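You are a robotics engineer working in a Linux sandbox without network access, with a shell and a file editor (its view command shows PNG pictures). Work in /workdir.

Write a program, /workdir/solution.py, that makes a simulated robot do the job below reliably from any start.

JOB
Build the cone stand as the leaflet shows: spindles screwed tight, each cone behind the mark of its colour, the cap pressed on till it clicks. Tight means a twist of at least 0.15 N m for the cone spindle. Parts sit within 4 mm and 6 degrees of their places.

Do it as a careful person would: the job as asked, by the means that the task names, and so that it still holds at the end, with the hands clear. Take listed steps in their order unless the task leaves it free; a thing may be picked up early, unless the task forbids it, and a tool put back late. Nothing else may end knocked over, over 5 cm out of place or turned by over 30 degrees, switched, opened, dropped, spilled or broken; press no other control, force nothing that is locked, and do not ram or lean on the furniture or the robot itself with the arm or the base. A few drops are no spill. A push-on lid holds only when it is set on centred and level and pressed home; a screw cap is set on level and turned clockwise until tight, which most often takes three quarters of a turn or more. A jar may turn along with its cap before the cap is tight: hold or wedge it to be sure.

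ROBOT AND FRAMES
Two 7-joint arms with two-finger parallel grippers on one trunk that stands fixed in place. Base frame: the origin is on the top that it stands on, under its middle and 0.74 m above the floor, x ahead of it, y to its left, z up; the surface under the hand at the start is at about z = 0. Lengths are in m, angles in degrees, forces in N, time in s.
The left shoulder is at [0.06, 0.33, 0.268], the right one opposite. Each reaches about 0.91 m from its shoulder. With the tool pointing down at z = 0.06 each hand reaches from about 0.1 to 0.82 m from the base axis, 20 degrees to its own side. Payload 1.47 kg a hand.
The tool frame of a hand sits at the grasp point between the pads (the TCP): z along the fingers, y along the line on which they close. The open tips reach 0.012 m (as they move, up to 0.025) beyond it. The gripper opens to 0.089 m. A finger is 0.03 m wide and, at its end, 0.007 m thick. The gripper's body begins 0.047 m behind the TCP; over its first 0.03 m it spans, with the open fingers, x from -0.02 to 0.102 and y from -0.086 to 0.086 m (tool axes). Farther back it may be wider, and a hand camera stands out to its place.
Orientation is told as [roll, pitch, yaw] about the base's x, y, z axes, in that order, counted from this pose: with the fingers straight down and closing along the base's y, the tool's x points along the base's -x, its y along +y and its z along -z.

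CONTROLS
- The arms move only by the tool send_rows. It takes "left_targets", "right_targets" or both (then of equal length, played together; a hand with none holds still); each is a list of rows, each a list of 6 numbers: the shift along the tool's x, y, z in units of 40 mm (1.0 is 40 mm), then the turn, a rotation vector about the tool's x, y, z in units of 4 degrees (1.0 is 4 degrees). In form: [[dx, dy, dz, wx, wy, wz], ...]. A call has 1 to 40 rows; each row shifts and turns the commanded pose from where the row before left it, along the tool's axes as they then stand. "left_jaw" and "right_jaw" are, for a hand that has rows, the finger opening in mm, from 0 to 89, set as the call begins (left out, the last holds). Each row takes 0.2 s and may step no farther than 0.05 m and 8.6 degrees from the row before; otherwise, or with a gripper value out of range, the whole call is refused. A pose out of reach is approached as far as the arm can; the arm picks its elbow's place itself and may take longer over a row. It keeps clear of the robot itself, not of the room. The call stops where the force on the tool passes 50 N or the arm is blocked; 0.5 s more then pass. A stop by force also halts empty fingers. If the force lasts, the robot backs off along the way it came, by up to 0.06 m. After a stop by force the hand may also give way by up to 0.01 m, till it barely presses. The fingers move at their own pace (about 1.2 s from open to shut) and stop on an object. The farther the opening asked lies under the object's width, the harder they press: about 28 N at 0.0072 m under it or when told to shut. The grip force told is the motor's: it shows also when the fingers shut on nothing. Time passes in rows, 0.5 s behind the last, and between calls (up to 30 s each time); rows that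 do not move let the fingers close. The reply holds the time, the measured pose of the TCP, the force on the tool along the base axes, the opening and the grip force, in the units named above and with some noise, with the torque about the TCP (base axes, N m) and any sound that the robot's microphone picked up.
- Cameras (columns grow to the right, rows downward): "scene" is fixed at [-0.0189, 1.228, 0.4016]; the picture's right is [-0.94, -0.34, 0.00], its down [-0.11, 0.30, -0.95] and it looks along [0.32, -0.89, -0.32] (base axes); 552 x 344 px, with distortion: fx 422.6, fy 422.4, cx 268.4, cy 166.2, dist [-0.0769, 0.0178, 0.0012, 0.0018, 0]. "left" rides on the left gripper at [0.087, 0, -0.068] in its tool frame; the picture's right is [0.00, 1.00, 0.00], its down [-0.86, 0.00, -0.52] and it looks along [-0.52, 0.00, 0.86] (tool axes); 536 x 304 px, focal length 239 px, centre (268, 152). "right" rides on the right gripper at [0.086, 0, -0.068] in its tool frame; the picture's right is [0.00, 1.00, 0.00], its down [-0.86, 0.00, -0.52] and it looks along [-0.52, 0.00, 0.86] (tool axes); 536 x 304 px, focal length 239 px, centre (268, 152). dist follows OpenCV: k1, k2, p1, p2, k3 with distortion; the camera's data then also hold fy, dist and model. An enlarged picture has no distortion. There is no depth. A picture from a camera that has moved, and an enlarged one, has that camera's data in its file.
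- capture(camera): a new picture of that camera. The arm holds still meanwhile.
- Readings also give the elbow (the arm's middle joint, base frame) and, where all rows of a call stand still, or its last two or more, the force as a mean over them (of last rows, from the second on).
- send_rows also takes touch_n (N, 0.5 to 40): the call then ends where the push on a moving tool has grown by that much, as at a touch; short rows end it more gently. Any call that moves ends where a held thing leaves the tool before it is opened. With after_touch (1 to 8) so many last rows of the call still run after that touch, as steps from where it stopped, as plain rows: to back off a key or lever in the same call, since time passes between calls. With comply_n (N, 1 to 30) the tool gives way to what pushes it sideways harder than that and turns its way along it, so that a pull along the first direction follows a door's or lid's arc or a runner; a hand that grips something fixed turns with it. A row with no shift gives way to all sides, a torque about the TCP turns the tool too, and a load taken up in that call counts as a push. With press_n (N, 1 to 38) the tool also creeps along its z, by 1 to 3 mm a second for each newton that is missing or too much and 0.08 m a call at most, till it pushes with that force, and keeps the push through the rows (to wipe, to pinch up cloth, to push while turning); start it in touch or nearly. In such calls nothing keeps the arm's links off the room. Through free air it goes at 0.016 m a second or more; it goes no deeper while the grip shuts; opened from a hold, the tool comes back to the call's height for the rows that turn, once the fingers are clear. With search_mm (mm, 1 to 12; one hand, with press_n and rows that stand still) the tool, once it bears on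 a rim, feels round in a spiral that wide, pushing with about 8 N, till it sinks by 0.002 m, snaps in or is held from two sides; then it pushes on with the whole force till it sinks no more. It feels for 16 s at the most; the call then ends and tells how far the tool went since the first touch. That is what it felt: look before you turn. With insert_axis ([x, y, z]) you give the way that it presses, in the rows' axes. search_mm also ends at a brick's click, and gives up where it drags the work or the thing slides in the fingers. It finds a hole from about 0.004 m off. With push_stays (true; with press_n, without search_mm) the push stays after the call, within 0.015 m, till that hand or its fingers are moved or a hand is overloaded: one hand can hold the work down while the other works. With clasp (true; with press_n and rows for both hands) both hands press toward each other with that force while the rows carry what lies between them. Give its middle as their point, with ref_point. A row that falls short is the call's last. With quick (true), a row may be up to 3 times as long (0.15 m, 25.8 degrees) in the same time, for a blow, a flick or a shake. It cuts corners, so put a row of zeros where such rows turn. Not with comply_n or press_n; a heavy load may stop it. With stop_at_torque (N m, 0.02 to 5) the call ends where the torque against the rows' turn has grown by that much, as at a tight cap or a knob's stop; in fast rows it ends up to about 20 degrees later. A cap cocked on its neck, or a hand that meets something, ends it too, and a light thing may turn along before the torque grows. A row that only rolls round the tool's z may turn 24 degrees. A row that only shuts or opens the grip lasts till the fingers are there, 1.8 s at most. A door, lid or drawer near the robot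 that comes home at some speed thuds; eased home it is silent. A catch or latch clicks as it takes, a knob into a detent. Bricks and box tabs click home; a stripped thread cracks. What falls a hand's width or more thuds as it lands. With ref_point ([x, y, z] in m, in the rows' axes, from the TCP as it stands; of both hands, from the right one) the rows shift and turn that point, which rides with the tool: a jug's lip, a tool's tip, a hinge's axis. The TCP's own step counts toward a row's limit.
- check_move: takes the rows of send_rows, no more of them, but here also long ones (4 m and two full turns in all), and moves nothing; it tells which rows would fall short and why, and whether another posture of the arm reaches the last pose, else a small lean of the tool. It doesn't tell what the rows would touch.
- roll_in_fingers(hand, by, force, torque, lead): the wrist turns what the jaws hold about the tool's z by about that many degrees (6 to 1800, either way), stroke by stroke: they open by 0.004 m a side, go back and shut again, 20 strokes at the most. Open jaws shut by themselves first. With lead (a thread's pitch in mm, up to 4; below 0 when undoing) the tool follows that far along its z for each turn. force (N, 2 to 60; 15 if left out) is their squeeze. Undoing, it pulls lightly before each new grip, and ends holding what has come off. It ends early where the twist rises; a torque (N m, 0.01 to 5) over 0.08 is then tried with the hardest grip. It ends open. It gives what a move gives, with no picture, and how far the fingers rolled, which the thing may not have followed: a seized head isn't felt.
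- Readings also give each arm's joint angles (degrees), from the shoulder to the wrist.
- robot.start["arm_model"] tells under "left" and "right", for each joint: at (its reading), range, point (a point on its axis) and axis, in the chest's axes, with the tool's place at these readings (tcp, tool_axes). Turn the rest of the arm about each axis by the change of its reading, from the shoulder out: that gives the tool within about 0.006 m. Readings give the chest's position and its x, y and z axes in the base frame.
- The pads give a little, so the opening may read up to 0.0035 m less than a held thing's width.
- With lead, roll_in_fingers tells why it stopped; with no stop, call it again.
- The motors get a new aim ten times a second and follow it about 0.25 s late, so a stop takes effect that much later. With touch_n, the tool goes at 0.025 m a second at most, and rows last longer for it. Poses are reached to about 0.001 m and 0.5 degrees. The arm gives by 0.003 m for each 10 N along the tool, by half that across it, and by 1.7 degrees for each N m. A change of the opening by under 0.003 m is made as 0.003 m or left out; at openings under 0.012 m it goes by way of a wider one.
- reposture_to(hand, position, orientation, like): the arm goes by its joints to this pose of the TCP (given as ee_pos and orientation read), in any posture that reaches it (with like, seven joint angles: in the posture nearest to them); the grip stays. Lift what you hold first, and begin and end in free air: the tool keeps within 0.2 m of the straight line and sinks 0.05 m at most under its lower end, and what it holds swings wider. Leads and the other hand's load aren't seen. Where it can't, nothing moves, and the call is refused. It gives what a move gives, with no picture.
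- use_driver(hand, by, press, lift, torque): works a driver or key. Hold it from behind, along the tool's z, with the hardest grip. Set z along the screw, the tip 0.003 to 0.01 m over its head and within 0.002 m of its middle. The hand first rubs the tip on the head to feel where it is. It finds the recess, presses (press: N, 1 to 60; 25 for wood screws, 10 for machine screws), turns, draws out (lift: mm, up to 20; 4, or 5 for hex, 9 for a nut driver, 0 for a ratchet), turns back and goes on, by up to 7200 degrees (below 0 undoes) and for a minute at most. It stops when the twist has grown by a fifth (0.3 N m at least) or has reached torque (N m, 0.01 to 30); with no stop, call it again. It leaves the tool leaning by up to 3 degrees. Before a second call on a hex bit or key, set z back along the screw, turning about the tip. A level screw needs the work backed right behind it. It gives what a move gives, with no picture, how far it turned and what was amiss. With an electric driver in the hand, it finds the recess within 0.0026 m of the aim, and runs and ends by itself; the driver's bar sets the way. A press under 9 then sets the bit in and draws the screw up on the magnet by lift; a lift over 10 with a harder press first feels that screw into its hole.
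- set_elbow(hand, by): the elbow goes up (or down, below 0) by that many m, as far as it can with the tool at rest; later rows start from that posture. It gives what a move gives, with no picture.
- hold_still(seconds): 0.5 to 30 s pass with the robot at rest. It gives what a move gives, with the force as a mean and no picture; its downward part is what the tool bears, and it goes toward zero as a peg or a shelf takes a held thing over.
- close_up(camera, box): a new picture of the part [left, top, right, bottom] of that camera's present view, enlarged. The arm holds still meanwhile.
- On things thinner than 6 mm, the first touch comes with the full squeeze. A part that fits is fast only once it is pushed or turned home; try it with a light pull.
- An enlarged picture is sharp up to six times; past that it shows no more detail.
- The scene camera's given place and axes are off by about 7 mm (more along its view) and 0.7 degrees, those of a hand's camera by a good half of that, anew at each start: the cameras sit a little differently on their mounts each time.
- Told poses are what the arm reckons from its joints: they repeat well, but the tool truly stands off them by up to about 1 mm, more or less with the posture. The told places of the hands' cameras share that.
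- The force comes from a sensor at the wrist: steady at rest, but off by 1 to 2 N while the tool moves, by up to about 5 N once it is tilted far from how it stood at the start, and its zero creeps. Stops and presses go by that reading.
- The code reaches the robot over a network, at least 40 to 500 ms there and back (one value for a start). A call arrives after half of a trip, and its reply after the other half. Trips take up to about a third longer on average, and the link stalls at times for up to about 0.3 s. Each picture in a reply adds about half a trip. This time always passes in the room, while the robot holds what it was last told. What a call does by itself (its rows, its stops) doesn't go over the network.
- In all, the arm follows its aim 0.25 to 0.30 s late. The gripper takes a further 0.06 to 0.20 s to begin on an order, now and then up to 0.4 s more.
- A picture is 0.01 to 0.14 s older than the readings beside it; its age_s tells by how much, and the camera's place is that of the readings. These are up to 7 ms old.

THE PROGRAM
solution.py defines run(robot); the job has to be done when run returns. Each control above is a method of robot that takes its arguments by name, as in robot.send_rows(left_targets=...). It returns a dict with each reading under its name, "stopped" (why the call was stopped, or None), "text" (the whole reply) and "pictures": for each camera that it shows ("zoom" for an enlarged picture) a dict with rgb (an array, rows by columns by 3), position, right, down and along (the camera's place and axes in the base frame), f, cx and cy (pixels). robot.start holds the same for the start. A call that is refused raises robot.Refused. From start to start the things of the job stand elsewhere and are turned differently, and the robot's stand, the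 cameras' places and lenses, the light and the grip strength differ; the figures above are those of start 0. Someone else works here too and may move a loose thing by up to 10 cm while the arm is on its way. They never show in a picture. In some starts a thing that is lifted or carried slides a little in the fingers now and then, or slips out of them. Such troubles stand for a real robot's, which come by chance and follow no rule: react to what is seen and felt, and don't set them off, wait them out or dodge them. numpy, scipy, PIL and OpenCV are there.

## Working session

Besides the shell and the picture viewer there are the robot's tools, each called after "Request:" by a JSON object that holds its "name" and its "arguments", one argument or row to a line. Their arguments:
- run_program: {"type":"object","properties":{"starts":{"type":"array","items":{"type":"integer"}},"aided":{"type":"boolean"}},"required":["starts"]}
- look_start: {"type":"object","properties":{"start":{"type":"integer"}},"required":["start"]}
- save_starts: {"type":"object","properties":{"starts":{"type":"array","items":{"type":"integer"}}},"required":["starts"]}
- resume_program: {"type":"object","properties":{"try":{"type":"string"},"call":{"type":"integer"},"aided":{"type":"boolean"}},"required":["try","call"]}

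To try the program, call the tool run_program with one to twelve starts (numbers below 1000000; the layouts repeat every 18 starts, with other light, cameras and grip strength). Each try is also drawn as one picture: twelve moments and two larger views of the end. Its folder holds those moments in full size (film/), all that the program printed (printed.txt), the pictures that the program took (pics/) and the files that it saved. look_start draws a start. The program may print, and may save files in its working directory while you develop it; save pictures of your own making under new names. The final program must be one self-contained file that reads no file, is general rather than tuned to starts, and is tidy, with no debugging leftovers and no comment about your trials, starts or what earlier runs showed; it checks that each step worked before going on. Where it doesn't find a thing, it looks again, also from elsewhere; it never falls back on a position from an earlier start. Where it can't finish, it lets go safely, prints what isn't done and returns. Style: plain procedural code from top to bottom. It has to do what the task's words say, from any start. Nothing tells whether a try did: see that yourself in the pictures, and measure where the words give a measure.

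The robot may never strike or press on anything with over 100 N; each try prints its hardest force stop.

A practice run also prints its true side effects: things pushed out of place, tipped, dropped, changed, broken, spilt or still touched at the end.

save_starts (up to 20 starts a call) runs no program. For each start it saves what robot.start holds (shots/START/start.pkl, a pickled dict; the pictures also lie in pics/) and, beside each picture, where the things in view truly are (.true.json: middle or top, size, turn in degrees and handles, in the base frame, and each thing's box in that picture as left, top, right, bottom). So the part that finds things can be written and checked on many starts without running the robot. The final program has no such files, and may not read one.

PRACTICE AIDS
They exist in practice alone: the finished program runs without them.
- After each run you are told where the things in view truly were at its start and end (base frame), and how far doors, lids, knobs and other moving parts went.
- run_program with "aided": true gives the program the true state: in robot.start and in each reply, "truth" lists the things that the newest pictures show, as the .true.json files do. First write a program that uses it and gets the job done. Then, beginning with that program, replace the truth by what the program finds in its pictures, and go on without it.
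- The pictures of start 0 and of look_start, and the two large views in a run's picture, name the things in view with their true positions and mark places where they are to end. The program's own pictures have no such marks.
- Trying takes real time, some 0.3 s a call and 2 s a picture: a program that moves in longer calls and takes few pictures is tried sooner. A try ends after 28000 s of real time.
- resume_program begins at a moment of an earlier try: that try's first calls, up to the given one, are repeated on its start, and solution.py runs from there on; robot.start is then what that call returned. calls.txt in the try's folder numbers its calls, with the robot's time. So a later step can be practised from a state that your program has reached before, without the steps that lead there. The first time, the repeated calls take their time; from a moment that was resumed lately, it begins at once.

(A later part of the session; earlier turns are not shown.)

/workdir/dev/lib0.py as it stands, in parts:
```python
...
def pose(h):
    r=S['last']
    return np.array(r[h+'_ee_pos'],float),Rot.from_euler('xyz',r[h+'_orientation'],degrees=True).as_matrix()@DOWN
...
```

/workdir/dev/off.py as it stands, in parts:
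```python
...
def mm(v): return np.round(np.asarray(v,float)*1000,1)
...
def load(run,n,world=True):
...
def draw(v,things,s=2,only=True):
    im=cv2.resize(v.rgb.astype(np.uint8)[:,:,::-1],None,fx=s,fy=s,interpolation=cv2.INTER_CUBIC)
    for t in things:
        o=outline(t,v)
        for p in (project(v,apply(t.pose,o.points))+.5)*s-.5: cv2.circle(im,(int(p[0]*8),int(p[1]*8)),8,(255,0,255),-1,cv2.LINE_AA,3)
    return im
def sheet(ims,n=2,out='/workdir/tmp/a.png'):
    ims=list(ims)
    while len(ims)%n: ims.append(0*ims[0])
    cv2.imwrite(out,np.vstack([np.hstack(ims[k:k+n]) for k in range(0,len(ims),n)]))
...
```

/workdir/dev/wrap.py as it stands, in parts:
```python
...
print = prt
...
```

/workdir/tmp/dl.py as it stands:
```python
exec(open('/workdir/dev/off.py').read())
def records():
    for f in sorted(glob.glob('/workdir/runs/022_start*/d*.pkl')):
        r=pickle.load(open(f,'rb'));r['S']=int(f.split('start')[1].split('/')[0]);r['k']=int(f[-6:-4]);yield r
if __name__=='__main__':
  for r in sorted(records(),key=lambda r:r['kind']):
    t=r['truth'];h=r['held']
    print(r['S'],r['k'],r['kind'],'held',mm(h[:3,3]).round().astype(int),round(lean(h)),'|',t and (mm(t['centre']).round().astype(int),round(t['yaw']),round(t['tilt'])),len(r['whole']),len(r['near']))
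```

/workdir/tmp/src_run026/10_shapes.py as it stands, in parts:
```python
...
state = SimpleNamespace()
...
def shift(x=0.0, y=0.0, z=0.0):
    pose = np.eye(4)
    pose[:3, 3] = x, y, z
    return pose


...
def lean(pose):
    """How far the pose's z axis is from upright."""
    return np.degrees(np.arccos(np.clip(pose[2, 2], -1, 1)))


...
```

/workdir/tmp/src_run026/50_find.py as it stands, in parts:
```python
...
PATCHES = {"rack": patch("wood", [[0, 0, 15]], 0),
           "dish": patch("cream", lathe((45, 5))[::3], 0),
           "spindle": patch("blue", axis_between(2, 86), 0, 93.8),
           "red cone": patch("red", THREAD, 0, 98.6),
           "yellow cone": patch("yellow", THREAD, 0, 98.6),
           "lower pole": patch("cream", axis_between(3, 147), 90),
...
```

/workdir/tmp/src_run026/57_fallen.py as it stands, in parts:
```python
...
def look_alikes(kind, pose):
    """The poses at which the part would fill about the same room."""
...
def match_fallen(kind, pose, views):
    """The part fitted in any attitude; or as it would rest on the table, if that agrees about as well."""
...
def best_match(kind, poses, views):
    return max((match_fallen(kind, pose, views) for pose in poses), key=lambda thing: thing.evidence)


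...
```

View /workdir/runs/026_start128/film.png

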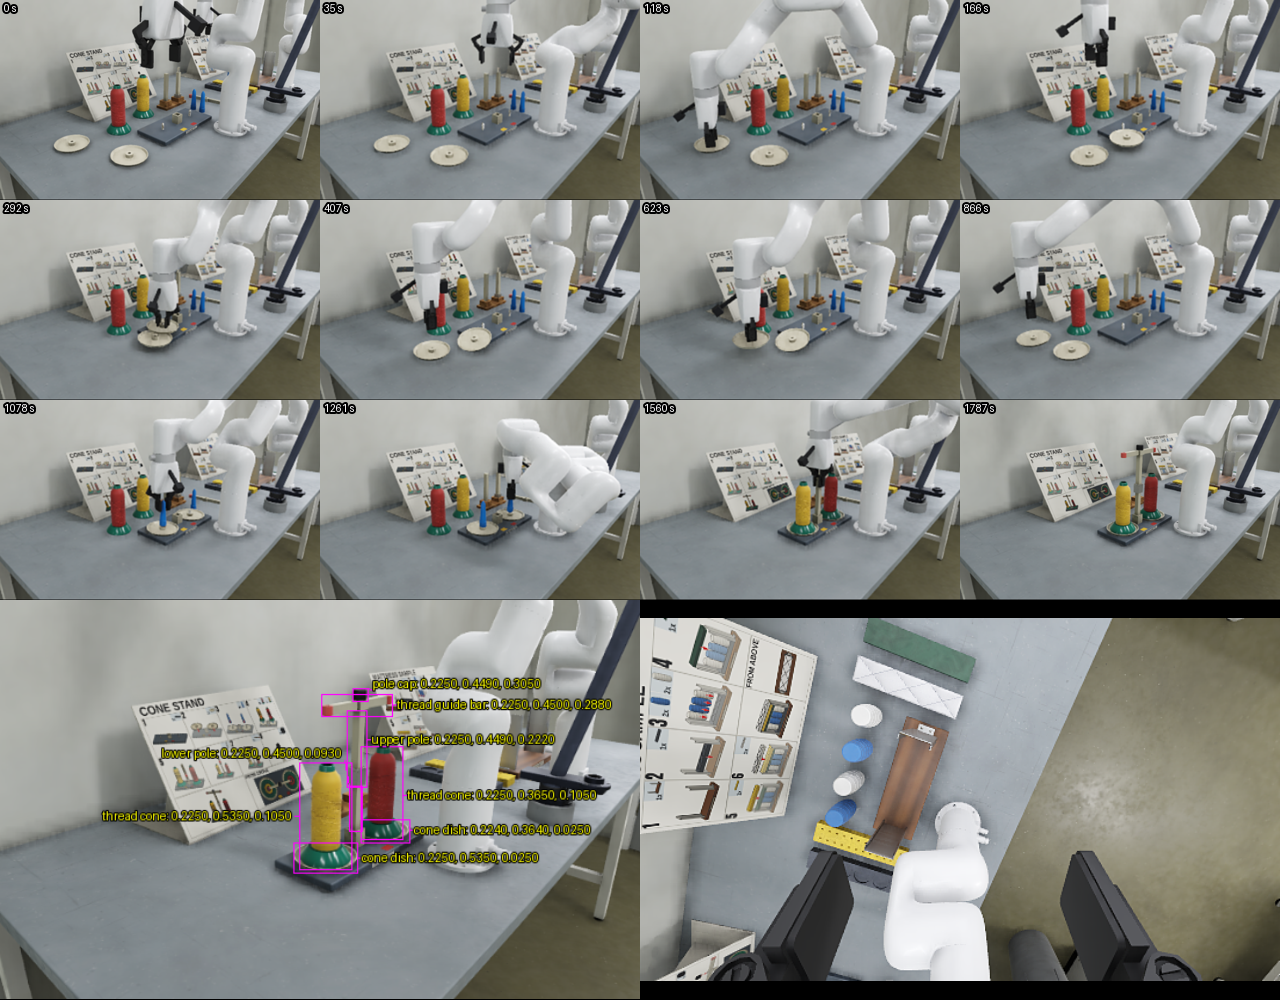

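```bash
cd /workdir && cat src/57_fallen.py; sed -n 60,92p runs/026_start128/log.txt | cut -c1-200
```

```text
# ---------------------------------------------------------------- finding a part that may have fallen

CELL = 0.005
# For parts with ends much alike: points among which the underside has a dark hollow, and points on its plain face.
UNDERSIDES = {"cap": (lathe((3, 0), (5.8, 0)), lathe((8.8, 0))),
              "bar": (np.vstack([block(width, 19, 0, 0) for width in np.linspace(9.5, 14, 16)]),
                      np.vstack([block(width, 19, 0, 0) for width in (2, 5, 17, 19)]))}


def votes_of(view, kind):
    """For each pixel: 1 if it may show the part, below 0 if it has another colour with nothing in the way."""
    colour = PATCHES[kind].colour
    pixels = np.mgrid[1:view.size[0]:4, 1:view.size[1]:4].T
    covered = hidden(view, on_level(view, pixels.reshape(-1, 2), 0.02), new_thing(kind, shift(z=-1)))
    covered = cv2.resize(covered.reshape(pixels.shape[:2]).astype(np.float32), view.size.tolist())
    strange = ndimage.binary_fill_holes(strange_pixels(view, colour)).astype(np.uint8)
    too_wide = np.ones([int(1.6 * view.f * np.ptp(corners(new_thing(kind, None))[:, 1]) / camera(view)[2, 3])] * 2)
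    strange[cv2.dilate(cv2.erode(strange, too_wide), too_wide, iterations=2) > 0] = 0
    return cv2.GaussianBlur(np.where(colour_mask(view, colour) | strange, strange, 0.7 * (covered - 1)), (0, 0), 1.5)


def vote_grid(kind, views, corner, counts):
    """The views' votes for the cells of a grid, leaving out those in known things."""
    cells = corner + CELL * np.indices(counts).reshape(3, -1).T
    votes = np.zeros(len(cells))
    for view in views:
        pixels = project(view, cells)
        shown = inside(view, pixels, 1)
        x, y = pixels[shown].round().astype(int).T
        votes[shown] += votes_of(view, kind)[y, x]
    for planes, bottom, ceiling in solids(standing_things() + fixtures()):
        near = np.flatnonzero(((cells > bottom) & (cells < ceiling)).all(1))
        votes[near[(cells[near] @ planes[:, :3].T + planes[:, 3]).max(1) < 0]] = -1
    return votes.reshape(counts)


def coloured_poses(kind, views, point):
    """The poses round the point, in any attitude, at which the part would best fill its colour."""
    corner = np.r_[point[:2] - 0.35, CELL / 2]
    votes = np.pad(vote_grid(kind, views, corner, (141, 141, 46)), 20, constant_values=-len(views))
    core, found = PATCHES[kind].core, []
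    turns = Rotation.random(3000, random_state=0).as_matrix()
    steps = ((core - core.mean(0)) @ turns.transpose(0, 2, 1) / CELL).round().astype(int)
    seeds = np.argwhere(ndimage.maximum_filter(votes, 3) > 1.1)
    seeds = seeds[(votes[tuple(seeds.T)] > -0.3) & (seeds.sum(1) % 2 == 0)]
    seeds = seeds[::len(seeds) // 2500 + 1]
    scores = np.array([votes[tuple((seed + steps).T)].mean(0) for seed in seeds]).reshape(-1, len(turns))
    for k in np.argsort(-scores.max(1)):
        pose = shift(*corner + CELL * (seeds[k] - 20))
        pose[:3, :3] = turns[scores[k].argmax()]
        if scores[k].max() > 0.4 and all(apart(pose, earlier) > 0.025 for earlier in found):
            found.append(pose)
    return [pose @ shift(*-core.mean(0)) for pose in found[:5]]


def look_alikes(kind, pose):
    """The poses at which the part would fill about the same room."""
    centre = shift(*PATCHES[kind].core.mean(0))
    if kind == "cap":
        turns = [turn(), turn(y=180)] + [turn(z=yaw) @ turn(y=tilt) for tilt in (50, 98, 140)
                                         for yaw in range(0, 360, 45)]
        return [level(pose @ centre) @ attitude @ inv(centre) for attitude in turns]
    if kind == "bar":
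        turns = [turn(x=angle) for angle in range(0, 360, 45)]
    else:
        turns = [turn(x=flip) @ turn(z=spin) for flip in (0, 180)
                 for spin in ((0, 30, 60) if kind.endswith("pole") else [0])]
    return [pose @ centre @ attitude @ inv(centre) for attitude in turns]


def squared(kind, pose):
    """The same pose of a round or square part, with its x axis pointing down as far as it can."""
    step = 180 if kind == "bar" else 90 if kind.endswith("pole") else 1
    return min((pose @ turn(z=spin) for spin in range(0, 360, step)), key=lambda spun: spun[2, 0])


def underside_score(thing, views):
    """Above zero if the views show the part's hollow on the end at which its pose has it, below if on the other."""
    score, centre = 0, shift(*PATCHES[thing.kind].core.mean(0))
    ends = (1, thing.pose), (-1, thing.pose @ centre @ turn(x=180) @ inv(centre))
    for view, (sign, pose) in itertools.product(views, ends):
        hollow, plain = (apply(pose, points / 1000) for points in UNDERSIDES[thing.kind])
        sight = pose[:3, 3] - camera(view)[:3, 3]
        facing = sight @ pose[:3, 2] / norm(sight)
        is_sharp = norm(sight) / view.f < 0.0004
        if facing > 0.25 and is_sharp and inside(view, project(view, plain)).all():
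            dark, light = (ndimage.map_coordinates(view.smooth.sum(2), project(view, points).T[::-1], order=1)
                           for points in (hollow, plain))
            shown = 1 - hidden(view, plain, thing).mean()
            score += sign * facing * shown * np.clip(0.8 - np.percentile(dark, 15) / np.median(light), -0.15, 0.15)
    return np.clip(score, -0.1, 0.1)


def match_views(kind, pose, views, spread):
    """The part fitted to several views at once. Its `evidence` tells how well they agree."""
    thing = new_thing(kind, pose)
    for reach in (0.008, 0.005, 0.003, 0.002, 0.001):
        solve(thing, thing.pose, [edges(thing, view, reach) for view in views], shift(*middle(thing)),
              spread, reach / 4, play=0.0003)
    sightings = [edges(thing, view, 0.002) for view in views]
    hits = sum(np.exp(-0.5 * (s.misses / max(1, 0.0005 / s.pixel)) ** 2).sum() for s in sightings)
    thing.evidence = hits / (sum(s.shown for s in sightings) + 60)
    if kind in UNDERSIDES:
        thing.evidence += underside_score(thing, views)
    return thing


def match_fallen(kind, pose, views):
    """The part fitted in any attitude; or as it would rest on the table, if that agrees about as well."""
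    thing = match_views(kind, pose, views, [0.01, 0.01, 0.01, 10, 10, 10])
    thing.pose = squared(kind, thing.pose)
    for attitude in RESTS[kind]:
        yaw = heading((thing.pose @ inv(attitude))[:, 0])
        rest = shift(*middle(thing)[:2]) @ turn(z=yaw) @ on_table(kind, attitude)
        if is_like(rest, thing.pose, 0.015, 25):
            resting = match_views(kind, rest, views, [0.01, 0.01, 0, 0, 0, 10])
            resting.evidence += 0.05
            return max(thing, resting, key=lambda option: option.evidence)
    return thing


def best_match(kind, poses, views):
    return max((match_fallen(kind, pose, views) for pose in poses), key=lambda thing: thing.evidence)


def go_round(point, distances, count):
    """Takes the camera to free places from which it sees the point, each from another side. Yields at each."""
    for swing in (0, 70, -70, -135, 135, 35, -35):
        poses = (viewpoint(state.main, point, distance, swing, 28) for distance in distances)
        pose = next((pose for pose in poses if is_free(state.main, pose)), None)
        if count and pose is not None and attempt(travel, state.main, pose):
            count -= 1
            yield


def candidates(kind, point):
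    """What looks like such a part in whole pictures from round the point, the likeliest first."""
    views = [take(state.main) for _ in go_round(point, (0.48, 0.56), 4)]
    if not views:
        return []
    poses = coloured_poses(kind, views, point) + [thing.pose for thing in detect(kind, views)[:3]]
    found = [best_match(kind, look_alikes(kind, pose)[:8], views) for pose in poses]
    return sorted((thing for thing in found if thing.evidence > 0.27 and beyond_kit(middle(thing)) < 0.25),
                  key=lambda thing: -thing.evidence)


def examine(candidate):
    """The candidate's pose as enlarged pictures show it; None if they show no such part."""
    kind, views = candidate.kind, []
    state.things.append(candidate)
    try:
        for _ in go_round(middle(candidate), (0.38, 0.48, 0.56), 3):
            views.append(take(state.main, features(candidate), 0.02))
            if kind == "bar":
                views.append(take(state.main, [middle(candidate)], 0.03))
    finally:
        state.things.pop()
    if len(views) > 1:
        best = best_match(kind, look_alikes(kind, candidate.pose), views)
        along = np.linalg.svd(PATCHES[kind].core - PATCHES[kind].core.mean(0))[2][0]
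        best = best_match(kind, [best.pose @ shift(*by * along) for by in np.linspace(-0.03, 0.03, 7)], views)
        if best.evidence > 0.45:
            return best.pose
    return None


def find_part(thing):
    """Looks for a part where it was last known, and then farther off. It may lie in any way, on anything."""
    last, seen = np.r_[middle(thing)[:2], 0.02], []
    set_jaw(state.main, 0.089)
    ring = sorted((apply(shift(*last) @ turn(z=angle), [0.25, 0, 0]) for angle in range(0, 360, 60)), key=beyond_kit)
    for point in [last] + [point for point in ring if beyond_kit(point) < 0.15]:
        fresh = (found for found in candidates(thing.kind, point) if all(norm(middle(found) - s) > 0.02 for s in seen))
        for candidate in itertools.islice(fresh, 2):
            seen.append(middle(candidate))
            pose = examine(candidate)
            if pose is not None:
                return same_way_round(thing, pose)
    raise Failed("no %s is to be seen" % thing.kind)


def same_way_round(thing, pose):
    """The lower pole's ends look alike. A pole topples about its foot, so that is the end that has moved less."""
    if thing.kind != "lower pole":
        return pose
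    return min(pose, squared(thing.kind, pose @ shift(z=0.15) @ turn(x=180)),
               key=lambda option: norm((option - thing.pose)[:2, 3]) - 0.05 * option[2, 2])


def find_again(thing):
    for hand in HANDS:
        rise(hand)
    put(thing, find("base", middle(thing), []).pose if thing is state.base else find_part(thing))
    thing.lost = False
#66 t132 send_r l {targets: 2} p[163.8 586.9 116.5] F[-0.2, -0.2, -0.3] M[0.03, -0.03, 0.0] g23.3 q[-60 -29 -8 164 -6 46 -14]  
   match o11 v18 base sup 0.92 n 158 share 0.83 d [-0.3 -0.3  0. ] [0.  0.  0.1] at [224.7 450.3  -0. ]
#68 t133 send_r l {targets: 2} p[171.5 579.8 117.7] F[-0.4, 0.3, 0.3] M[-0.06, -0.06, 0.0] g0.0 q[-59 -30 -7 164 -5 46 -12] STOP stopped in row 1 (left hand): the held thing left the tool; the command
PRINT Trouble: the dish slipped out of the fingers.
#69 t134 send_r l {targets: 1, jaw: 30.0} p[171.6 579.8 117.7] F[-0.6, 0.3, 0.2] M[-0.04, -0.09, 0.01] g30.0 q[-59 -30 -7 164 -5 46 -12]  
#70 t136 send_r l {targets: 6} p[171.9 579.9 197.6] F[-0.4, 0.4, -0.2] M[-0.08, -0.06, -0.01] g30.0 q[-59 -39 -6 156 -5 63 -12]  
   match o12 v19 dish sup 0.04 n 92 share 0.77 d [0.3 0.4 4.1] [0.2 0.3 0. ] at [225.  535.   22.1]
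#72 t138 repost l {like: [-51, -47, 0, 131, 0, 81, 0]} p[243.9 558.5 399.7] F[0.1, -0.1, -0.3] M[0.02, 0.0, 0.0] g30.0 q[-53 -47  1 131  1 81 -1]  
#73 t139 send_r l {targets: 1} p[243.5 558.9 399.5] F[0.0, -0.2, -0.1] M[0.03, 0.0, 0.01] g30.0 q[-53 -46  1 131  1 81 -1]  
   match o13 v20 dish sup 0.02 n 90 share 0.78 d [ 1.1 -0.2  0.8] [0.1 0.3 0. ] at [224.5 534.2  18.8]
#75 t142 repost l {like: [-21, -37, 0, 126, 0, 76, 0]} p[379.9 454.7 400.2] F[-0.5, -0.3, -0.3] M[0.04, -0.08, 0.01] g30.0 q[-21 -37  0 126  0 77  0]  
#76 t142 send_r l {targets: 1} p[379.9 454.5 400.1] F[-0.6, 0.0, -0.3] M[0.0, -0.09, 0.0] g30.0 q[-21 -37  0 126  0 76  0]  
   match o14 v21 dish sup 0.05 n 79 share 0.65 d [ 1.4 -0.4 -1.8] [-0.1 -0.1  0. ] at [224.3 533.9  16.2]
#78 t145 send_r l {targets: 1, jaw: 89.0} p[379.9 454.5 400. ] F[-0.4, 0.0, -0.6] M[0.0, -0.08, 0.0] g88.8 q[-21 -37  0 126  0 76  0]  
#79 t147 repost l {like: [-64, -12, -3, 104, -1, 87, 0]} p[223.5 709.3 379.5] F[-0.6, 0.4, -0.5] M[-0.07, -0.1, 0.0] g88.8 q[-64 -12 -3 104 -1 88  0]  
#80 t148 send_r l {targets: 1} p[224.9 709.1 380.7] F[-0.3, -0.3, -0.1] M[0.05, -0.04, 0.0] g88.8 q[-63 -12 -3 104 -1 88  0]  
#82 t150 repost l {like: [-91, -25, 2, 116, 1, 89, 46]} p[ 66.6 674.2 380.1] F[-0.1, 0.1, -0.6] M[-0.01, -0.01, 0.01] g88.8 q[-88 -25  0 116  0 89 47]  
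#83 t151 send_r l {targets: 1} p[ 67.1 674.5 380.2] F[0.0, 0.1, -0.4] M[-0.02, 0.0, 0.01] g88.8 q[-88 -25  0 116  0 89 47]  
#85 t154 repost l {like: [-44, -24, 0, 115, 0, 89, -48]} p[311.3 573.  380.2] F[-0.3, 0.2, 0.0] M[-0.02, -0.04, 0.01] g88.8 q[-43 -24 -1 115 -1 89 -48]  
#86 t155 send_r l {targets: 1} p[311.3 572.9 380.2] F[-0.4, 0.3, 0.0] M[-0.03, -0.05, 0.01] g88.8 q[-43 -24 -1 115  0 89 -48]  
#88 t157 repost l {like: [-36, -52, 0, 132, 0, 100, -105]} p[224.2 449.  380.6] F[-0.2, 0.0, -0.1] M[0.0, -0.01, 0.01] g88.8 q[ -34 -52  -1 132  -1 100 -104]  
#89 t158 send_r l {targets: 1} p[224.4 449.3 380.8] F[-0.2, 0.0, -0.1] M[0.0, -0.03, 0.01] g88.8 q[ -34 -51  -1 131  -1 100 -104]  
#91 t166 repost l {like: [-64, -20, -2, 126, -1, 74, 0]} p[215.4 673.6 294.8] F[-0.3, 0.3, -0.3] M[-0.04, -0.05, 0.01] g88.8 q[-62 -20 -3 126 -1 74  1]  
#92 t168 send_r l {targets: 1} p[215.6 673.3 294.9] F[-0.4, 0.1, -0.3] M[-0.02, -0.06, 0.01] g88.8 q[-62 -20 -3 126 -1 74  1]  
#94 t170 repost l {like: [-81, -30, 0, 134, 0, 76, 54]} p[109.8 650.1 294.4] F[-0.5, 0.0, -0.1] M[0.0, -0.06, 0.0] g88.8 q[-78 -30 -3 134 -1 76 55]  
#95 t171 send_r l {targets: 1} p[110.2 650.3 294.6] F[-0.3, 0.2, -0.2] M[-0.03, -0.04, 0.0] g88.8 q[-78 -30 -3 134 -1 76 55]  
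#97 t174 repost l {like: [-52, -29, 2, 133, 1, 76, -56]} p[272.9 582.6 294.3] F[-0.4, 0.2, -0.3] M[-0.04, -0.05, 0.0] g88.8 q[-52 -29  2 133  1 76 -56]  
#98 t175 send_r l {targets: 1} p[272.7 582.8 294.5] F[-0.5, -0.3, -0.2] M[0.04, -0.07, -0.01] g88.8 q[-52 -29  2 133  1 76 -56]  
NOTE found dish [168.9 581.   35.8] lean 180
PLAN shove dish cost 10.1 [108.5 530.5  31.1] [142.3 558.7  31.1] lean 20 [-66. -22.   1. 158.  -9.  63. -20.]
#100 t194 repost l {like: [-66, -22, 1, 158, -9, 63, -20]} p[130.5 549.1 110.9] F[0.0, 0.4, -0.1] M[-0.07, 0.02, 0.02] g88.8 q[-66 -22  1 158 -9 62 -20]  
#101 t195 send_r l {targets: 1} p[130.6 549.4 111.2] F[0.0, 0.3, -0.1] M[-0.04, 0.0, 0.01] g88.8 q[-66 -22  1 158 -9 62 -20]  
#102 t198 send_r l {targets: 1, jaw: 0.0} p[130.6 549.3 111.1] F[0.0, 0.3, 0.0] M[-0.05, 0.01, 0.01] g0.0 q[-66 -22  1 158 -9 62 -20]  
```

```bash
cd /workdir && cat src/55_look.py; sed -n 80,215p src/10_shapes.py
```

```text
# ---------------------------------------------------------------- looking round

HIGH = 0.40


def home(hand, azimuth, radius):
    """A high pose, in this direction from the shoulder, from which the camera looks down on the table."""
    return (shift(*state.arms[hand].shoulder[:2], HIGH) @ turn(z=azimuth) @ shift(x=radius)
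            @ turn(z=180) @ DOWN @ turn(y=15))


def bearing(hand, point):
    return heading(point - state.arms[hand].shoulder)


def look_from(hand, pose):
    travel(hand, pose)
    return take(hand)


def overlooks(hand, point):
    """Free poses from which the point is seen from above, each from another side."""
    radius = norm((point - state.arms[hand].shoulder)[:2])
    poses = (home(hand, bearing(hand, point) + swing, np.clip(radius + beyond, 0.22, 0.45))
             for swing, beyond in ((0, 0.03), (-30, 0.08), (30, 0.08), (0, -0.1), (-60, 0), (60, 0), (0, 0.2)))
    return (pose for pose in poses if is_free(hand, pose))


def find(kind, point, views):
    """Finds a thing of this kind in the views, to which more from round the point are added while it is in doubt."""
    found = detect(kind, views)
    for pose in overlooks(state.main, point):
        if found and (len(views) > 1 or found[0].evidence > 0.7):
            break
        if not any(is_like(view.tool, pose, 0.01, 3) for view in views):
            views.append(look_from(state.main, pose))
            found = detect(kind, views)
    if not found:
        raise Failed("no %s is to be seen" % kind)
    return found[0]


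def rise(hand):
    """Goes straight up, above everything on the table or as far as the arm has room."""
    back_out(hand)
    way, angles = [], joints(hand)
    for pose in line_of(tcp(hand), raised(tcp(hand), max(0, HIGH - tcp(hand)[2, 3])), 0.04)[1:]:
        angles = posture(hand, pose, angles)
        if angles is None or awkwardness(angles) > awkwardness(joints(hand)) + 1.5:
            break
        if clearance(arm_balls(hand, angles), solids(standing_things())) < 0.015:
            break
        way.append(pose)
    if way and apart(way[-1], tcp(hand)) > 0.01:
        move(hand, way[-1])


def put(thing, pose):
    """Gives the thing a new pose, and takes along what is built on it."""
    for rider in state.things:
        if rider.carrier is thing:
            put(rider, pose @ inv(thing.pose) @ rider.pose)
    thing.pose = pose


def notice_changes(view):
    """Follows the loose things that the view shows to have been moved. Tells whether there were any."""
    changed = False
    for thing in standing_things():
        if thing.kind in GRIPS and not thing.carrier:
            sighting = match_resting(new_thing(thing.kind, thing.pose), view, 0.006)
            if sighting.share > 0.5 and sighting.support < 0.35:
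                thing.lost = True
                found = [t for t in detect(thing.kind, [view]) if 0.01 < norm(middle(t) - middle(thing)) < 0.13]
                thing.lost = False
                if found and found[0].evidence > 0.6:
                    thing.pose, changed = found[0].pose, True
    return changed


def viewpoint(hand, point, distance, swing, off_axis=18):
    """The upright tool pose that has the point before its camera, turned by `swing` from facing the arm."""
    yaw = heading(point - state.arms[hand].shoulder) + 180 + swing
    ray = distance * np.array([-np.sin(np.radians(off_axis)), 0, np.cos(np.radians(off_axis))])
    return shift(*point) @ turn(z=yaw) @ DOWN @ shift(*-(state.mounts[hand][:3, 3] + ray))


def is_free(hand, pose):
    angles = posture(hand, pose)
    return (angles is not None and awkwardness(angles) < 3
            and path_clearance(hand, angles, line_of(pose, raised(pose, 0.15), 0.03)) > 0.025)


def calibrate(record, viewpoints):
    """Looks at the base from further sides, and finds its pose together with the camera's true mount."""
    hand, base = state.main, state.base
    for distance, swing, off_axis in viewpoints:
        pose = viewpoint(hand, middle(base), distance, swing, off_axis)
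        if not is_free(hand, pose):
            continue
        travel(hand, pose)
        frame = shift(*middle(base))
        sighting = match(new_thing("base", base.pose), take(hand, features(base), 0.02), frame,
                         [0.01, 0.01, 0.01, 0.5, 0.5, 3], [0.014, 0.014, 0, 0, 0, 0])
        if sighting.support > 0.45:
            close = np.abs(sighting.misses) < 1.5
            sighting.points, sighting.planes = sighting.points[close], sighting.planes[close]
            record.sightings.append(sighting)
            state.mounts[hand] = record.mount
            solve(base, record.pose, record.sightings, frame, resting_spread(base), 0.02,
                  [0.002, 0.002, 0.005, 0.3, 0.3, 0.3], 0.0003)


def park(hand):
    """Draws the hand in, turns it away from the work as far as the room allows, and stands the arm up."""
    away = 1 if hand == "left" else -1
    for azimuth in (70, 35, 0, -35):
        way = [home(hand, a, 0.2) for a in np.linspace(bearing(hand, tcp(hand)[:3, 3]), away * azimuth, 6)]
        if all(is_free(hand, pose) for pose in way):
            travel(hand, way[-1])
            return move(hand, raised(home(hand, away * azimuth, 0.22), 0.25))


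def turn_further(hand):
    """Turns a parked arm on, if there is room, so that the housing at its shoulder points away from the work."""
    way = np.linspace(joints(hand), np.r_[-130, joints(hand)[1:]], 30)
    poses = forward(hand, way)[1]
    if path_clearance(hand, way, poses) > 0.025:
        reposture(hand, poses[-1], way[-1])


def find_base():
    """Looks down with both hands, first from the directions in which they stand."""
    views, first = [], {hand: bearing(hand, tcp(hand)[:3, 3]) for hand in HANDS}
    for hand in HANDS:
        rise(hand)
    for part, radius in ((1, 0.27), (0.5, 0.24), (0, 0.24), (1, 0.33)):
        views += [look_from(hand, home(hand, part * first[hand], radius)) for hand in HANDS]
        found = detect("base", views)
        if found and found[0].evidence > 0.6:
            return found[0]
    raise Failed("no base is to be seen")


def kit_area():
    """The stretch of table that the kit and its leaflet take up."""
    points = [apply(thing.pose, corners(thing)) for thing in standing_things() if thing.kind in ("base", "leaflet")]
    return ConvexHull(np.vstack(points + [middle(thing) for thing in standing_things() if thing.kind in GRIPS])[:, :2])


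def beyond_kit(points):
    return (np.asarray(points)[..., :2] @ state.area.equations[:, :2].T + state.area.equations[:, 2]).max(-1)


def find_parts(behind, views):
    """Adds the kit's parts to the known things. One that is not found counts as lost till it is needed."""
    for side in (-0.26, 0.28):
        poses = overlooks(state.main, apply(state.base.pose, [side, 0.03, 0]))
        views += [look_from(state.main, pose) for pose in itertools.islice(poses, 1)]
    for kind in ("red cone", "yellow cone", "rack", "dish", "dish", "bar",
                 "lower pole", "upper pole", "spindle", "spindle", "cap"):
        try:
            thing = find(kind, behind, views)
        except Failed:
            thing = new_thing(kind, shift(*behind))
            thing.lost = True
        state.things.append(thing)
    state.area = kit_area()


def survey():
    """Finds the kit, chooses the hand that builds, and measures how its camera sits."""
    state.things, state.bulges = [], []
    base = state.base = find_base()
    state.things.append(base)
    hand = state.main = min(HANDS, key=lambda h: norm(middle(base) - state.arms[h].shoulder))
    idle = other(hand)
    travel(idle, home(idle, bearing(idle, tcp(idle)[:3, 3]), 0.2))

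    views, behind = [], apply(base.pose, [0, 0.14, 0])
    leaflet = find("leaflet", behind, views)
    backdrop = shift(*leaflet.pose[:2, 3]) @ turn(z=heading(base.pose[:, 0]))
    state.things += [leaflet, new_thing("backdrop", backdrop)]
    park(idle)
    if norm(middle(base) - state.arms[idle].shoulder) < 0.65:
        turn_further(idle)
    state.bulges = [SimpleNamespace(pose=shift(*arm_balls(idle, joints(idle))[0, :2]), pieces=BULGE)]

    record = SimpleNamespace(mount=state.mounts[hand], pose=base.pose, sightings=[])
    calibrate(record, [(0.36, 0, 15), (0.34, 80, 25), (0.34, -80, 25)])
    find_parts(behind, views)
    calibrate(record, [(0.2, -50, 15), (0.2, 0, 25), (0.2, 50, 15)])
    if len(record.sightings) < 3:
        raise Failed("the base could not be measured")
    for thing in standing_things():
        if thing.kind not in ("base", "backdrop"):
            match_resting(thing, max(views, key=lambda view: outline(thing, view).share))
    state.red_side = red_side(base, views)


def red_side(base, views):
    """On which side of the base's middle its red mark lies: -1 or 1."""
    votes = 0
    for view, side in itertools.product(views, (-1, 1)):
        pixel = project(view, apply(base.pose, np.array([side * MARK_X, MARK_Y, SLAB_TOP]) / 1000))
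        if inside(view, pixel):
            x, y = pixel.round().astype(int)
            votes += side * (int(colour_mask(view, "red")[y, x]) - int(colour_mask(view, "yellow")[y, x]))
    if not votes:
        raise Failed("the colours of the marks could not be told")
    return np.sign(votes)




def raised(pose, by):
    return shift(z=by) @ pose


def level(pose):
    """The frame at the pose's origin with the base's axes."""
    return shift(*pose[:3, 3])


# ---------------------------------------------------------------- shapes (in mm)

# A tone is the mix of red, green and blue in which a piece is brighter than what lies round it,
# and then the weight given to an edge of any other colour.
LIGHT, DARK = (0.34, 0.33, 0.33, 0.3), (-0.34, -0.33, -0.33, 0)
WARM, BLUE = (1.0, 0.0, -1.0, 0), (-0.8, 0.0, 0.8, 0)
RED, YELLOW, GREEN = (1.0, -0.7, -0.3, 0), (0.5, 0.5, -1.0, 0), (-1.0, 0.7, 0.3, 0)
CREAM, PAINT, CHROME = (1.0, 0.3, -0.9, 0), (1.0, 0.3, -0.9, 0.3), (0, 0, 0, 0.4)


def block(length, width, bottom, top, x=0, y=0):
    return np.array([[x + a * length / 2, y + b * width / 2, z]
                     for a in (-1, 1) for b in (-1, 1) for z in {bottom, top}], float)


def lathe(*profile, x=0, y=0):
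    angles = np.linspace(0, 2 * np.pi, 36, endpoint=False)
    return np.array([[x + r * np.cos(a), y + r * np.sin(a), z] for r, z in profile for a in angles])


def piece(points, tone=None, solid=True, opaque=True):
    """A convex piece. Its outline is looked for if it has a tone. If solid it blocks, if opaque it hides."""
    points = np.asarray(points, float) / 1000
    planes = np.unique(ConvexHull(points).equations.round(7), axis=0) if opaque else None
    return SimpleNamespace(points=points, tone=tone, planes=planes, solid=solid, opaque=opaque)


def face(points, tone):
    return piece(points, tone, solid=False, opaque=False)


def cone_shape(tone):
    return [piece(lathe((45.7, 0), (45.7, 5), (30, 26)), GREEN),
            piece(lathe((26, 26), (26, 136), (23.7, 153), (13.8, 165)), tone),
            piece(lathe((13.4, 165), (13.4, 172)), GREEN)]


def on_leaflet(left, right, bottom, top, back=0):
    """A rectangle on the leaflet's leaning sheet."""
    return apply(shift(y=back - 96.5) @ turn(x=-27), [[x, 0, z] for x in (left, right) for z in (bottom, top)])


STUD_X, MARK_X, MARK_Y, SLAB_TOP, STUD_TOP, SOCKET_TOP = 85, 32, -55, 18, 42, 52
SHAPES = {
    "base": [piece(block(300, 136, 0, SLAB_TOP)),
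             face(block(24, 16, SLAB_TOP, SLAB_TOP, -MARK_X, MARK_Y), WARM),
             face(block(24, 16, SLAB_TOP, SLAB_TOP, MARK_X, MARK_Y), WARM),
             piece(block(28, 28, SLAB_TOP, SOCKET_TOP), PAINT),
             face(block(28, 28, SOCKET_TOP, SOCKET_TOP), LIGHT),
             piece(lathe((4, SLAB_TOP), (4, STUD_TOP - 1), (3, STUD_TOP), x=-STUD_X), CHROME),
             piece(lathe((4, SLAB_TOP), (4, STUD_TOP - 1), (3, STUD_TOP), x=STUD_X), CHROME)],
    "leaflet": [piece(np.vstack([on_leaflet(-210, 210, 0, 297), block(420, 193, 0, 0)])),
                face(on_leaflet(25, 175, 12, 82, -0.5), DARK)],
    "backdrop": [piece(block(3000, 200, 0, 1000, y=210))],
    "finished stand": [piece(block(24, 24, 0, 304)), piece(block(190, 24, 280, 296))]
                      + [piece(lathe(*profile, x=x)) for x in (-STUD_X, STUD_X)
                         for profile in (((58, 18), (58, 28), (26, 46)), ((26, 46), (26, 192)))],
    "rack": [piece(block(150, 60, 0, 12), WARM),
             piece(block(44, 44, 12, 33, -45)),
             piece(block(44, 44, 12, 33, 45))],
    "dish": [piece(lathe((52, 0), (54, 3))),
             piece(lathe((52, 0), (57.7, 9)), CREAM, solid=False),
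             piece(lathe((12, 3), (12, 14))),
             face(lathe((4.5, 0)), DARK),
             face(lathe((4.5, 14)), DARK)],
    "spindle": [piece(lathe((12, 0), (12, 20)), BLUE),
                piece(lathe((11, 20), (7.6, 85.5), (2.8, 95)), BLUE)],
    "red cone": cone_shape(RED),
    "yellow cone": cone_shape(YELLOW),
    "lower pole": [piece(block(16, 16, 0, 150), PAINT),
                   face(block(15.2, 15.2, 0, 0), CHROME),
                   face(block(15.2, 15.2, 150, 150), CHROME)],
    "upper pole": [piece(block(23.6, 23.6, 0, 32), CHROME),
                   piece(block(16, 16, 32, 140), PAINT),
                   face(block(15.2, 15.2, 140, 140), CHROME),
                   piece(block(9.4, 9.4, 140, 163.4), CHROME),
                   face(block(8.2, 8.2, 164, 164), CHROME)],
    "bar": [piece(block(24, 24, 0, 16), CREAM),
            face(block(10.6, 10.6, 16, 16), DARK),
            piece(block(64, 11.6, 0.3, 15.7, -44), CREAM),
            piece(block(64, 11.6, 0.3, 15.7, 44), CREAM),
            piece(lathe((9.5, 0), (9.5, 16), x=-85), RED),
            piece(lathe((9.5, 0), (9.5, 16), x=85), RED)],
    "cap": [piece(lathe((12.25, 0), (12.25, 14.6), (11.4, 16.7), (9.2, 18)), DARK)],
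}
# The attitudes in which each loose part can rest on the table.
RESTS = {"dish": [turn(), turn(y=180)], "spindle": [turn(), turn(y=93.8)],
         "red cone": [turn(), turn(y=98.6)], "yellow cone": [turn(), turn(y=98.6)],
         "lower pole": [turn(), turn(y=90)], "upper pole": [turn(), turn(y=92)],
         "bar": [turn(), turn(x=90), turn(x=-90), turn(x=180)], "cap": [turn(), turn(y=98), turn(y=180)]}


def new_thing(kind, pose):
    """A loose thing. Once it is built in it has a carrier and a side, and is done when it is also fast."""
    return SimpleNamespace(kind=kind, pose=pose, pieces=SHAPES[kind], carrier=None, side=None, done=False,
                           lost=False, detours=0, twist=0)


def corners(thing):
    return np.vstack([p.points for p in thing.pieces])


def middle(thing):
    points = corners(thing)
    return apply(thing.pose, (points.min(0) + points.max(0)) / 2)


def top(thing):
    return apply(thing.pose, corners(thing))[:, 2].max()


def on_table(kind, attitude):
    """The pose in this attitude with the thing's middle over the origin and its lowest point on the table."""
    thing = new_thing(kind, attitude)
    return shift(*-middle(thing)[:2], -apply(attitude, corners(thing))[:, 2].min()) @ attitude


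def placed_planes(planes, pose):
    normals = planes[:, :3] @ pose[:3, :3].T
    return np.c_[normals, planes[:, 3] - normals @ pose[:3, 3]]
```

```bash
cd /workdir && cat dev/off.py | head -60; ls runs/026_start128/v02[2-9].pkl; cat tmp/d2.py | head -50
```

```text
import sys,time,pickle,json,glob,os,numpy as np
exec(''.join(open(f).read() for f in sorted(glob.glob('/workdir/src/*.py'))+['/workdir/dev/truthworld.py']))
np.set_printoptions(precision=3,suppress=True,linewidth=200)
def mm(v): return np.round(np.asarray(v,float)*1000,1)
_st=pickle.load(open('/workdir/shots/0/start.pkl','rb'))
state.reading=_st;state.arms={h:straight_arm(_st['arm_model'][h],_st['chest position']) for h in HANDS};state.loads=dict.fromkeys(HANDS);state.mounts={};state.things=[];state.greys={};state.bulges=[];state.tried=[]
def rundir(run):
    return f'/workdir/runs/{run[0]:03d}_start{run[1]}' if isinstance(run,tuple) else glob.glob(f"/workdir/runs/{run:03d}_*")[0]
def load(run,n,world=True):
    d=pickle.load(open(f'{rundir(run)}/v{n:03d}.pkl','rb'))
    rgb=d['rgb'].astype(np.float32)
    v=SimpleNamespace(hand=d['hand'],tool=d['tool'],f=d['f'],rgb=rgb,size=np.array(rgb.shape[1::-1]),centre=d['centre'],smooth=cv2.GaussianBlur(rgb,(0,0),.8),robot=d['robot'],d=d,n=n)
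    if world:
        state.mounts[v.hand]=d['mount'];state.things=[]
        for k,p,lost,placed in d['things']:
            t=new_thing(k,p);t.lost=lost;state.things.append(t)
    return v
def load7(n):
    c=pickle.load(open('/workdir/runs/007_start1/log.pkl','rb'))[n];h=c['cam'];state.reading=c['reading'];state.things=[]
    m=shift(.0866,0,-.0683)@turn(y=-31.15)@turn(z=90)
    state.mounts[h]=m@shift(-.0022,-.00125,-.0067)@turn(-.18,0,-.1)
    return new_view(h,c)
def draw(v,things,s=2,only=True):
    im=cv2.resize(v.rgb.astype(np.uint8)[:,:,::-1],None,fx=s,fy=s,interpolation=cv2.INTER_CUBIC)
    for t in things:
        o=outline(t,v)
        for p in (project(v,apply(t.pose,o.points))+.5)*s-.5: cv2.circle(im,(int(p[0]*8),int(p[1]*8)),8,(255,0,255),-1,cv2.LINE_AA,3)
    return im
def sheet(ims,n=2,out='/workdir/tmp/a.png'):
    ims=list(ims)
    while len(ims)%n: ims.append(0*ims[0])
    cv2.imwrite(out,np.vstack([np.hstack(ims[k:k+n]) for k in range(0,len(ims),n)]))
def ovl(v,t,sg,text):
    im=np.ascontiguousarray(v.rgb.astype(np.uint8)[:,:,::-1]);o=outline(t,v)
    for p in project(v,apply(t.pose,o.points)): cv2.circle(im,(int(p[0]*8),int(p[1]*8)),8,(255,0,255),-1,cv2.LINE_AA,3)
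    for p in project(v,apply(t.pose,sg.points[np.abs(sg.misses)<max(1,.0007/sg.pixel)])): cv2.circle(im,(int(p[0]*8),int(p[1]*8)),8,(0,255,0),-1,cv2.LINE_AA,3)
    cv2.putText(im,text,(3,14),0,.45,(0,0,0),3);cv2.putText(im,text,(3,14),0,.45,(255,255,255),1);return im
def logged(run,kinds):
    import re
    for l in open(rundir(run)+'/log.txt'):
        m=re.match(r'\s+match o(\d+) v(\d+) (.*) sup (\S+) .* at \[(.*)\]',l)
        if m and m[3] in kinds: yield int(m[2]),m[3],float(m[4]),np.array(m[5].split(),float)/1000
runs/026_start128/v022.pkl
runs/026_start128/v023.pkl
runs/026_start128/v024.pkl
runs/026_start128/v025.pkl
runs/026_start128/v026.pkl
runs/026_start128/v027.pkl
runs/026_start128/v028.pkl
runs/026_start128/v029.pkl
__name__='x'
exec(open('/workdir/tmp/dl.py').read())
def setup(r):
    run=(22,r['S']);state.greys=dict(r['greys']);state.bulges=r['bulges'];state.area=r['area']
    W=[load(run,n) for n in r['whole']];F=[load(run,n,False) for n in r['fine']];N=[load(run,n,False) for n in r['near']]
    state.main=W[0].hand;state.base=state.things[0];state.things[r['index']].lost=True
    return W,F,N
def err(t,r):
    T=r['truth'];return f"d {mm(middle(t)-T['centre']).round().astype(int)} lean {lean(t.pose):.0f}/{T['tilt']} ev {t.evidence:.2f}"
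if sys.argv[0].endswith('d2.py'):
  for r in sorted(records(),key=lambda r:r['kind']):
    if not eval(sys.argv[1]): continue
    W,F,N=setup(r);t0=time.time();kind=r['kind'];W=W[:int(os.environ.get('NV',4))]
    P=coloured_poses(kind,W,middle(new_thing(kind,r['held'])));P+=[t.pose for t in detect(kind,W)[:3]];t1=time.time()
    out=[]
    for p in P:
        ts=[match_fallen(kind,q,W) for q in look_alikes(kind,p)[:2 if kind=='cap' else 9]]
        out.append((max(ts,key=lambda t:t.evidence),p))
    out.sort(key=lambda o:-o[0].evidence)
    s=f"{r['S']} {r['k']} {kind} n{len(P)} "
    if out:
        b,p=out[0];s+=f"seed {mm(middle(new_thing(kind,p))-r['truth']['centre']).round().astype(int)} "+err(b,r)+f" next {[round(o[0].evidence,2) for o in out[1:]]}"
        F=F+N
        if F:
            ts=sorted((match_fallen(kind,q,F) for q in look_alikes(kind,b.pose)),key=lambda t:-t.evidence)
            rival=[t.evidence for t in ts if t.pose[:3,2]@ts[0].pose[:3,2]<.9]
            s+=' | '+err(ts[0],r)+f" rival {max(rival,default=0):.2f}"
            pickle.dump(ts[0].pose,open(f"/workdir/tmp/fit_{r['S']}_{r['k']}.pkl",'wb'))
    print(' '.join(s.split()).replace('np.float64',''),f"{t1-t0:.0f}/{time.time()-t1:.0f}s",flush=True)
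```

```bash
cd /workdir && cat > tmp/q1.py <<'EOF'
__name__='x'
exec(open('/workdir/dev/off.py').read())
run=(26,128)
V=[load(run,n) for n in (26,27,28)]
print([ (t['name'] if 'name' in t else t) for t in V[0].d['truth'] if 'dish' in str(t)])
print([t for t in V[0].d['truth'] if 'dish' in str(t)])
cand=state.things.pop();print(cand.kind,mm(cand.pose[:3,3]),lean(cand.pose))
state.base=state.things[0]
res=[match_fallen('dish',p,V) for p in look_alikes('dish',cand.pose)]
for t in res: print(mm(t.pose[:3,3]),round(lean(t.pose),1),round(t.evidence,3))
sheet([draw(v,[t],1) for t in res for v in V],3)
EOF
python3 tmp/q1.py
```

```text
['cone dish', 'cone dish']
[{'name': 'cone dish', 'centre': [0.201, 0.721, 0.007], 'size': [0.115, 0.115, 0.014], 'yaw': -110.0, 'tilt': 0, 'foot_top_z': [0.0, 0.014]}, {'name': 'cone dish', 'centre': [0.168, 0.581, 0.025], 'size': [0.115, 0.115, 0.014], 'yaw': -16.0, 'tilt': 0, 'foot_top_z': [0.018, 0.032]}]
dish [180.8 589.5  29. ] 154.44090566326403
[177.5 589.8  33.7] 161.0 0.213
[173.6 585.8  17.6] 16.8 0.195
```

View /workdir/tmp/a.png

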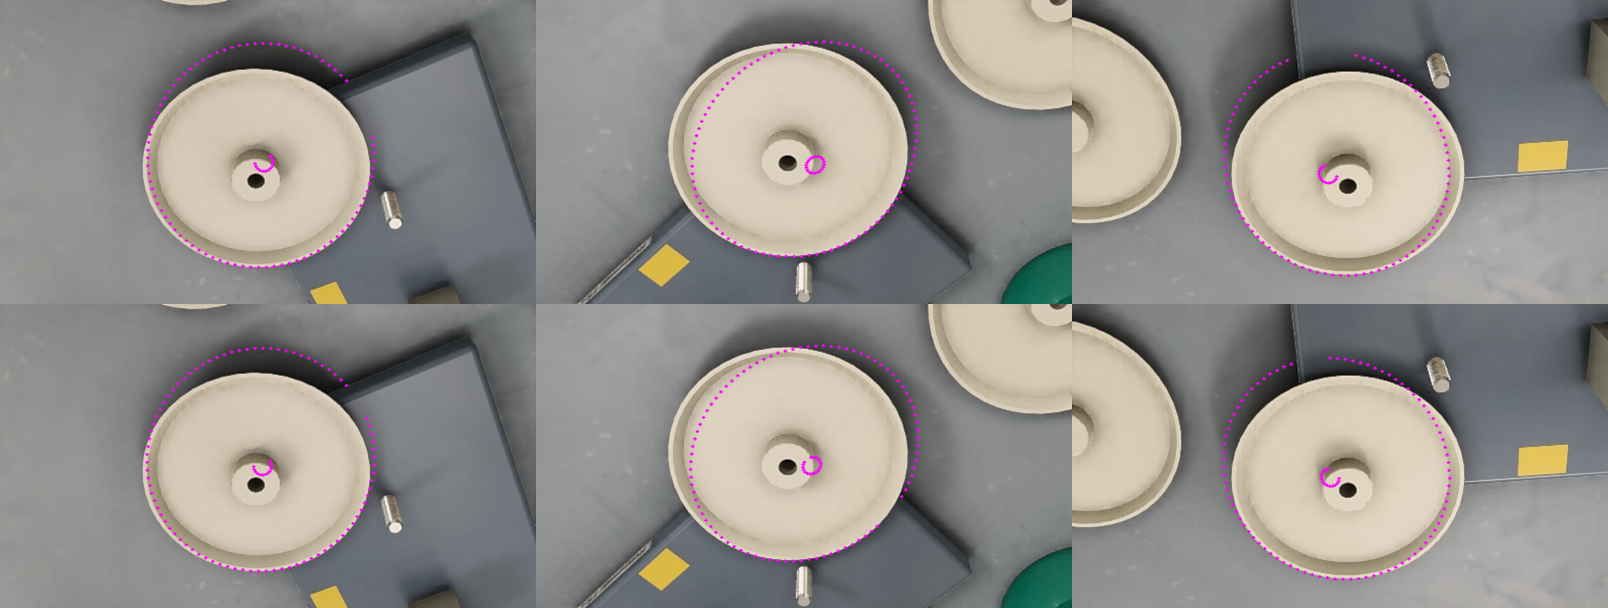

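```bash
cd /workdir && cat >> tmp/q1.py <<'EOF'
kind='dish';best=max(res,key=lambda t:t.evidence)
along = np.linalg.svd(PATCHES[kind].core - PATCHES[kind].core.mean(0))[2][0]
best = best_match(kind, [best.pose @ shift(*by * along) for by in np.linspace(-0.03, 0.03, 7)], V)
print('shift',mm(best.pose[:3,3]),round(lean(best.pose),1),round(best.evidence,3))
res=[match_fallen('dish',p,V) for p in look_alikes('dish',best.pose)]
for t in res: print(mm(t.pose[:3,3]),round(lean(t.pose),1),round(t.evidence,3))
EOF
python3 tmp/q1.py | tail -3; grep -n "is_on_table" src/*.py; grep -n "def match_resting" -A22 src/*.py; grep -n "def resting_spread" -A10 src/*.py
```

```text
shift [168.9 581.   35.8] 179.5 0.497
[168.9 581.   35.7] 179.5 0.501
[168.9 580.9  18.4] 0.7 0.587
src/60_plan.py:124:    if lean(thing.pose) >= 30 or (not found and not is_on_table(thing)):
src/60_plan.py:129:def is_on_table(thing):
src/80_job.py:88:        things = [thing for thing in loose(kind) if not is_on_table(thing)] or loose(kind)
src/50_find.py:111:def match_resting(thing, view, span=0.012):
src/50_find.py-112-    spread = resting_spread(thing)
src/50_find.py-113-    frame = shift(*features(thing).mean(0)[:2])
src/50_find.py-114-    return match(thing, view, frame, spread, [span, span, 0, 0, 0, spread[5] if spread[5] > 3 else 0])
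src/50_find.py-115-
src/50_find.py-116-
src/50_find.py-117-def features(thing):
src/50_find.py-118-    return apply(thing.pose, np.vstack([part.points for part in thing.pieces if part.tone]))
src/50_find.py-119-
src/50_find.py-120-
src/50_find.py-121-def evidence(thing, views):
src/50_find.py-122-    """How well the views agree that the thing is about where its pose says."""
src/50_find.py-123-    sightings = [match_resting(new_thing(thing.kind, thing.pose), view, 0.006) for view in views]
src/50_find.py-124-    shares = np.array([sighting.share for sighting in sightings]) ** 2
src/50_find.py-125-    return shares @ [sighting.support for sighting in sightings] / (shares.sum() + 0.15)
src/50_find.py-126-
src/50_find.py-127-
src/50_find.py-128-def detect(kind, views):
src/50_find.py-129-    """The things of this kind that the views show apart from the known ones, the surest first."""
src/50_find.py-130-    found = []
src/50_find.py-131-    for view in views:
src/50_find.py-132-        for pose in guesses(kind, view):
src/50_find.py-133-            thing = new_thing(kind, pose)
src/50_find.py:103:def resting_spread(thing):
src/50_find.py-104-    """How a thing that rests on the table may differ from its pose: shifts, then turns."""
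src/50_find.py-105-    if thing.kind.endswith("pole") and lean(thing.pose) < 10:
src/50_find.py-106-        return np.array([0.003, 0.003, 0, 0.3, 0.3, 3])
src/50_find.py-107-    is_round = thing.kind in GRIPS and GRIPS[thing.kind].spin < 90 and not 30 < lean(thing.pose) < 150
src/50_find.py-108-    return np.array([0.01, 0.01, 0, 0, 0, 0 if is_round else 8])
src/50_find.py-109-
src/50_find.py-110-
src/50_find.py-111-def match_resting(thing, view, span=0.012):
src/50_find.py-112-    spread = resting_spread(thing)
src/50_find.py-113-    frame = shift(*features(thing).mean(0)[:2])
```

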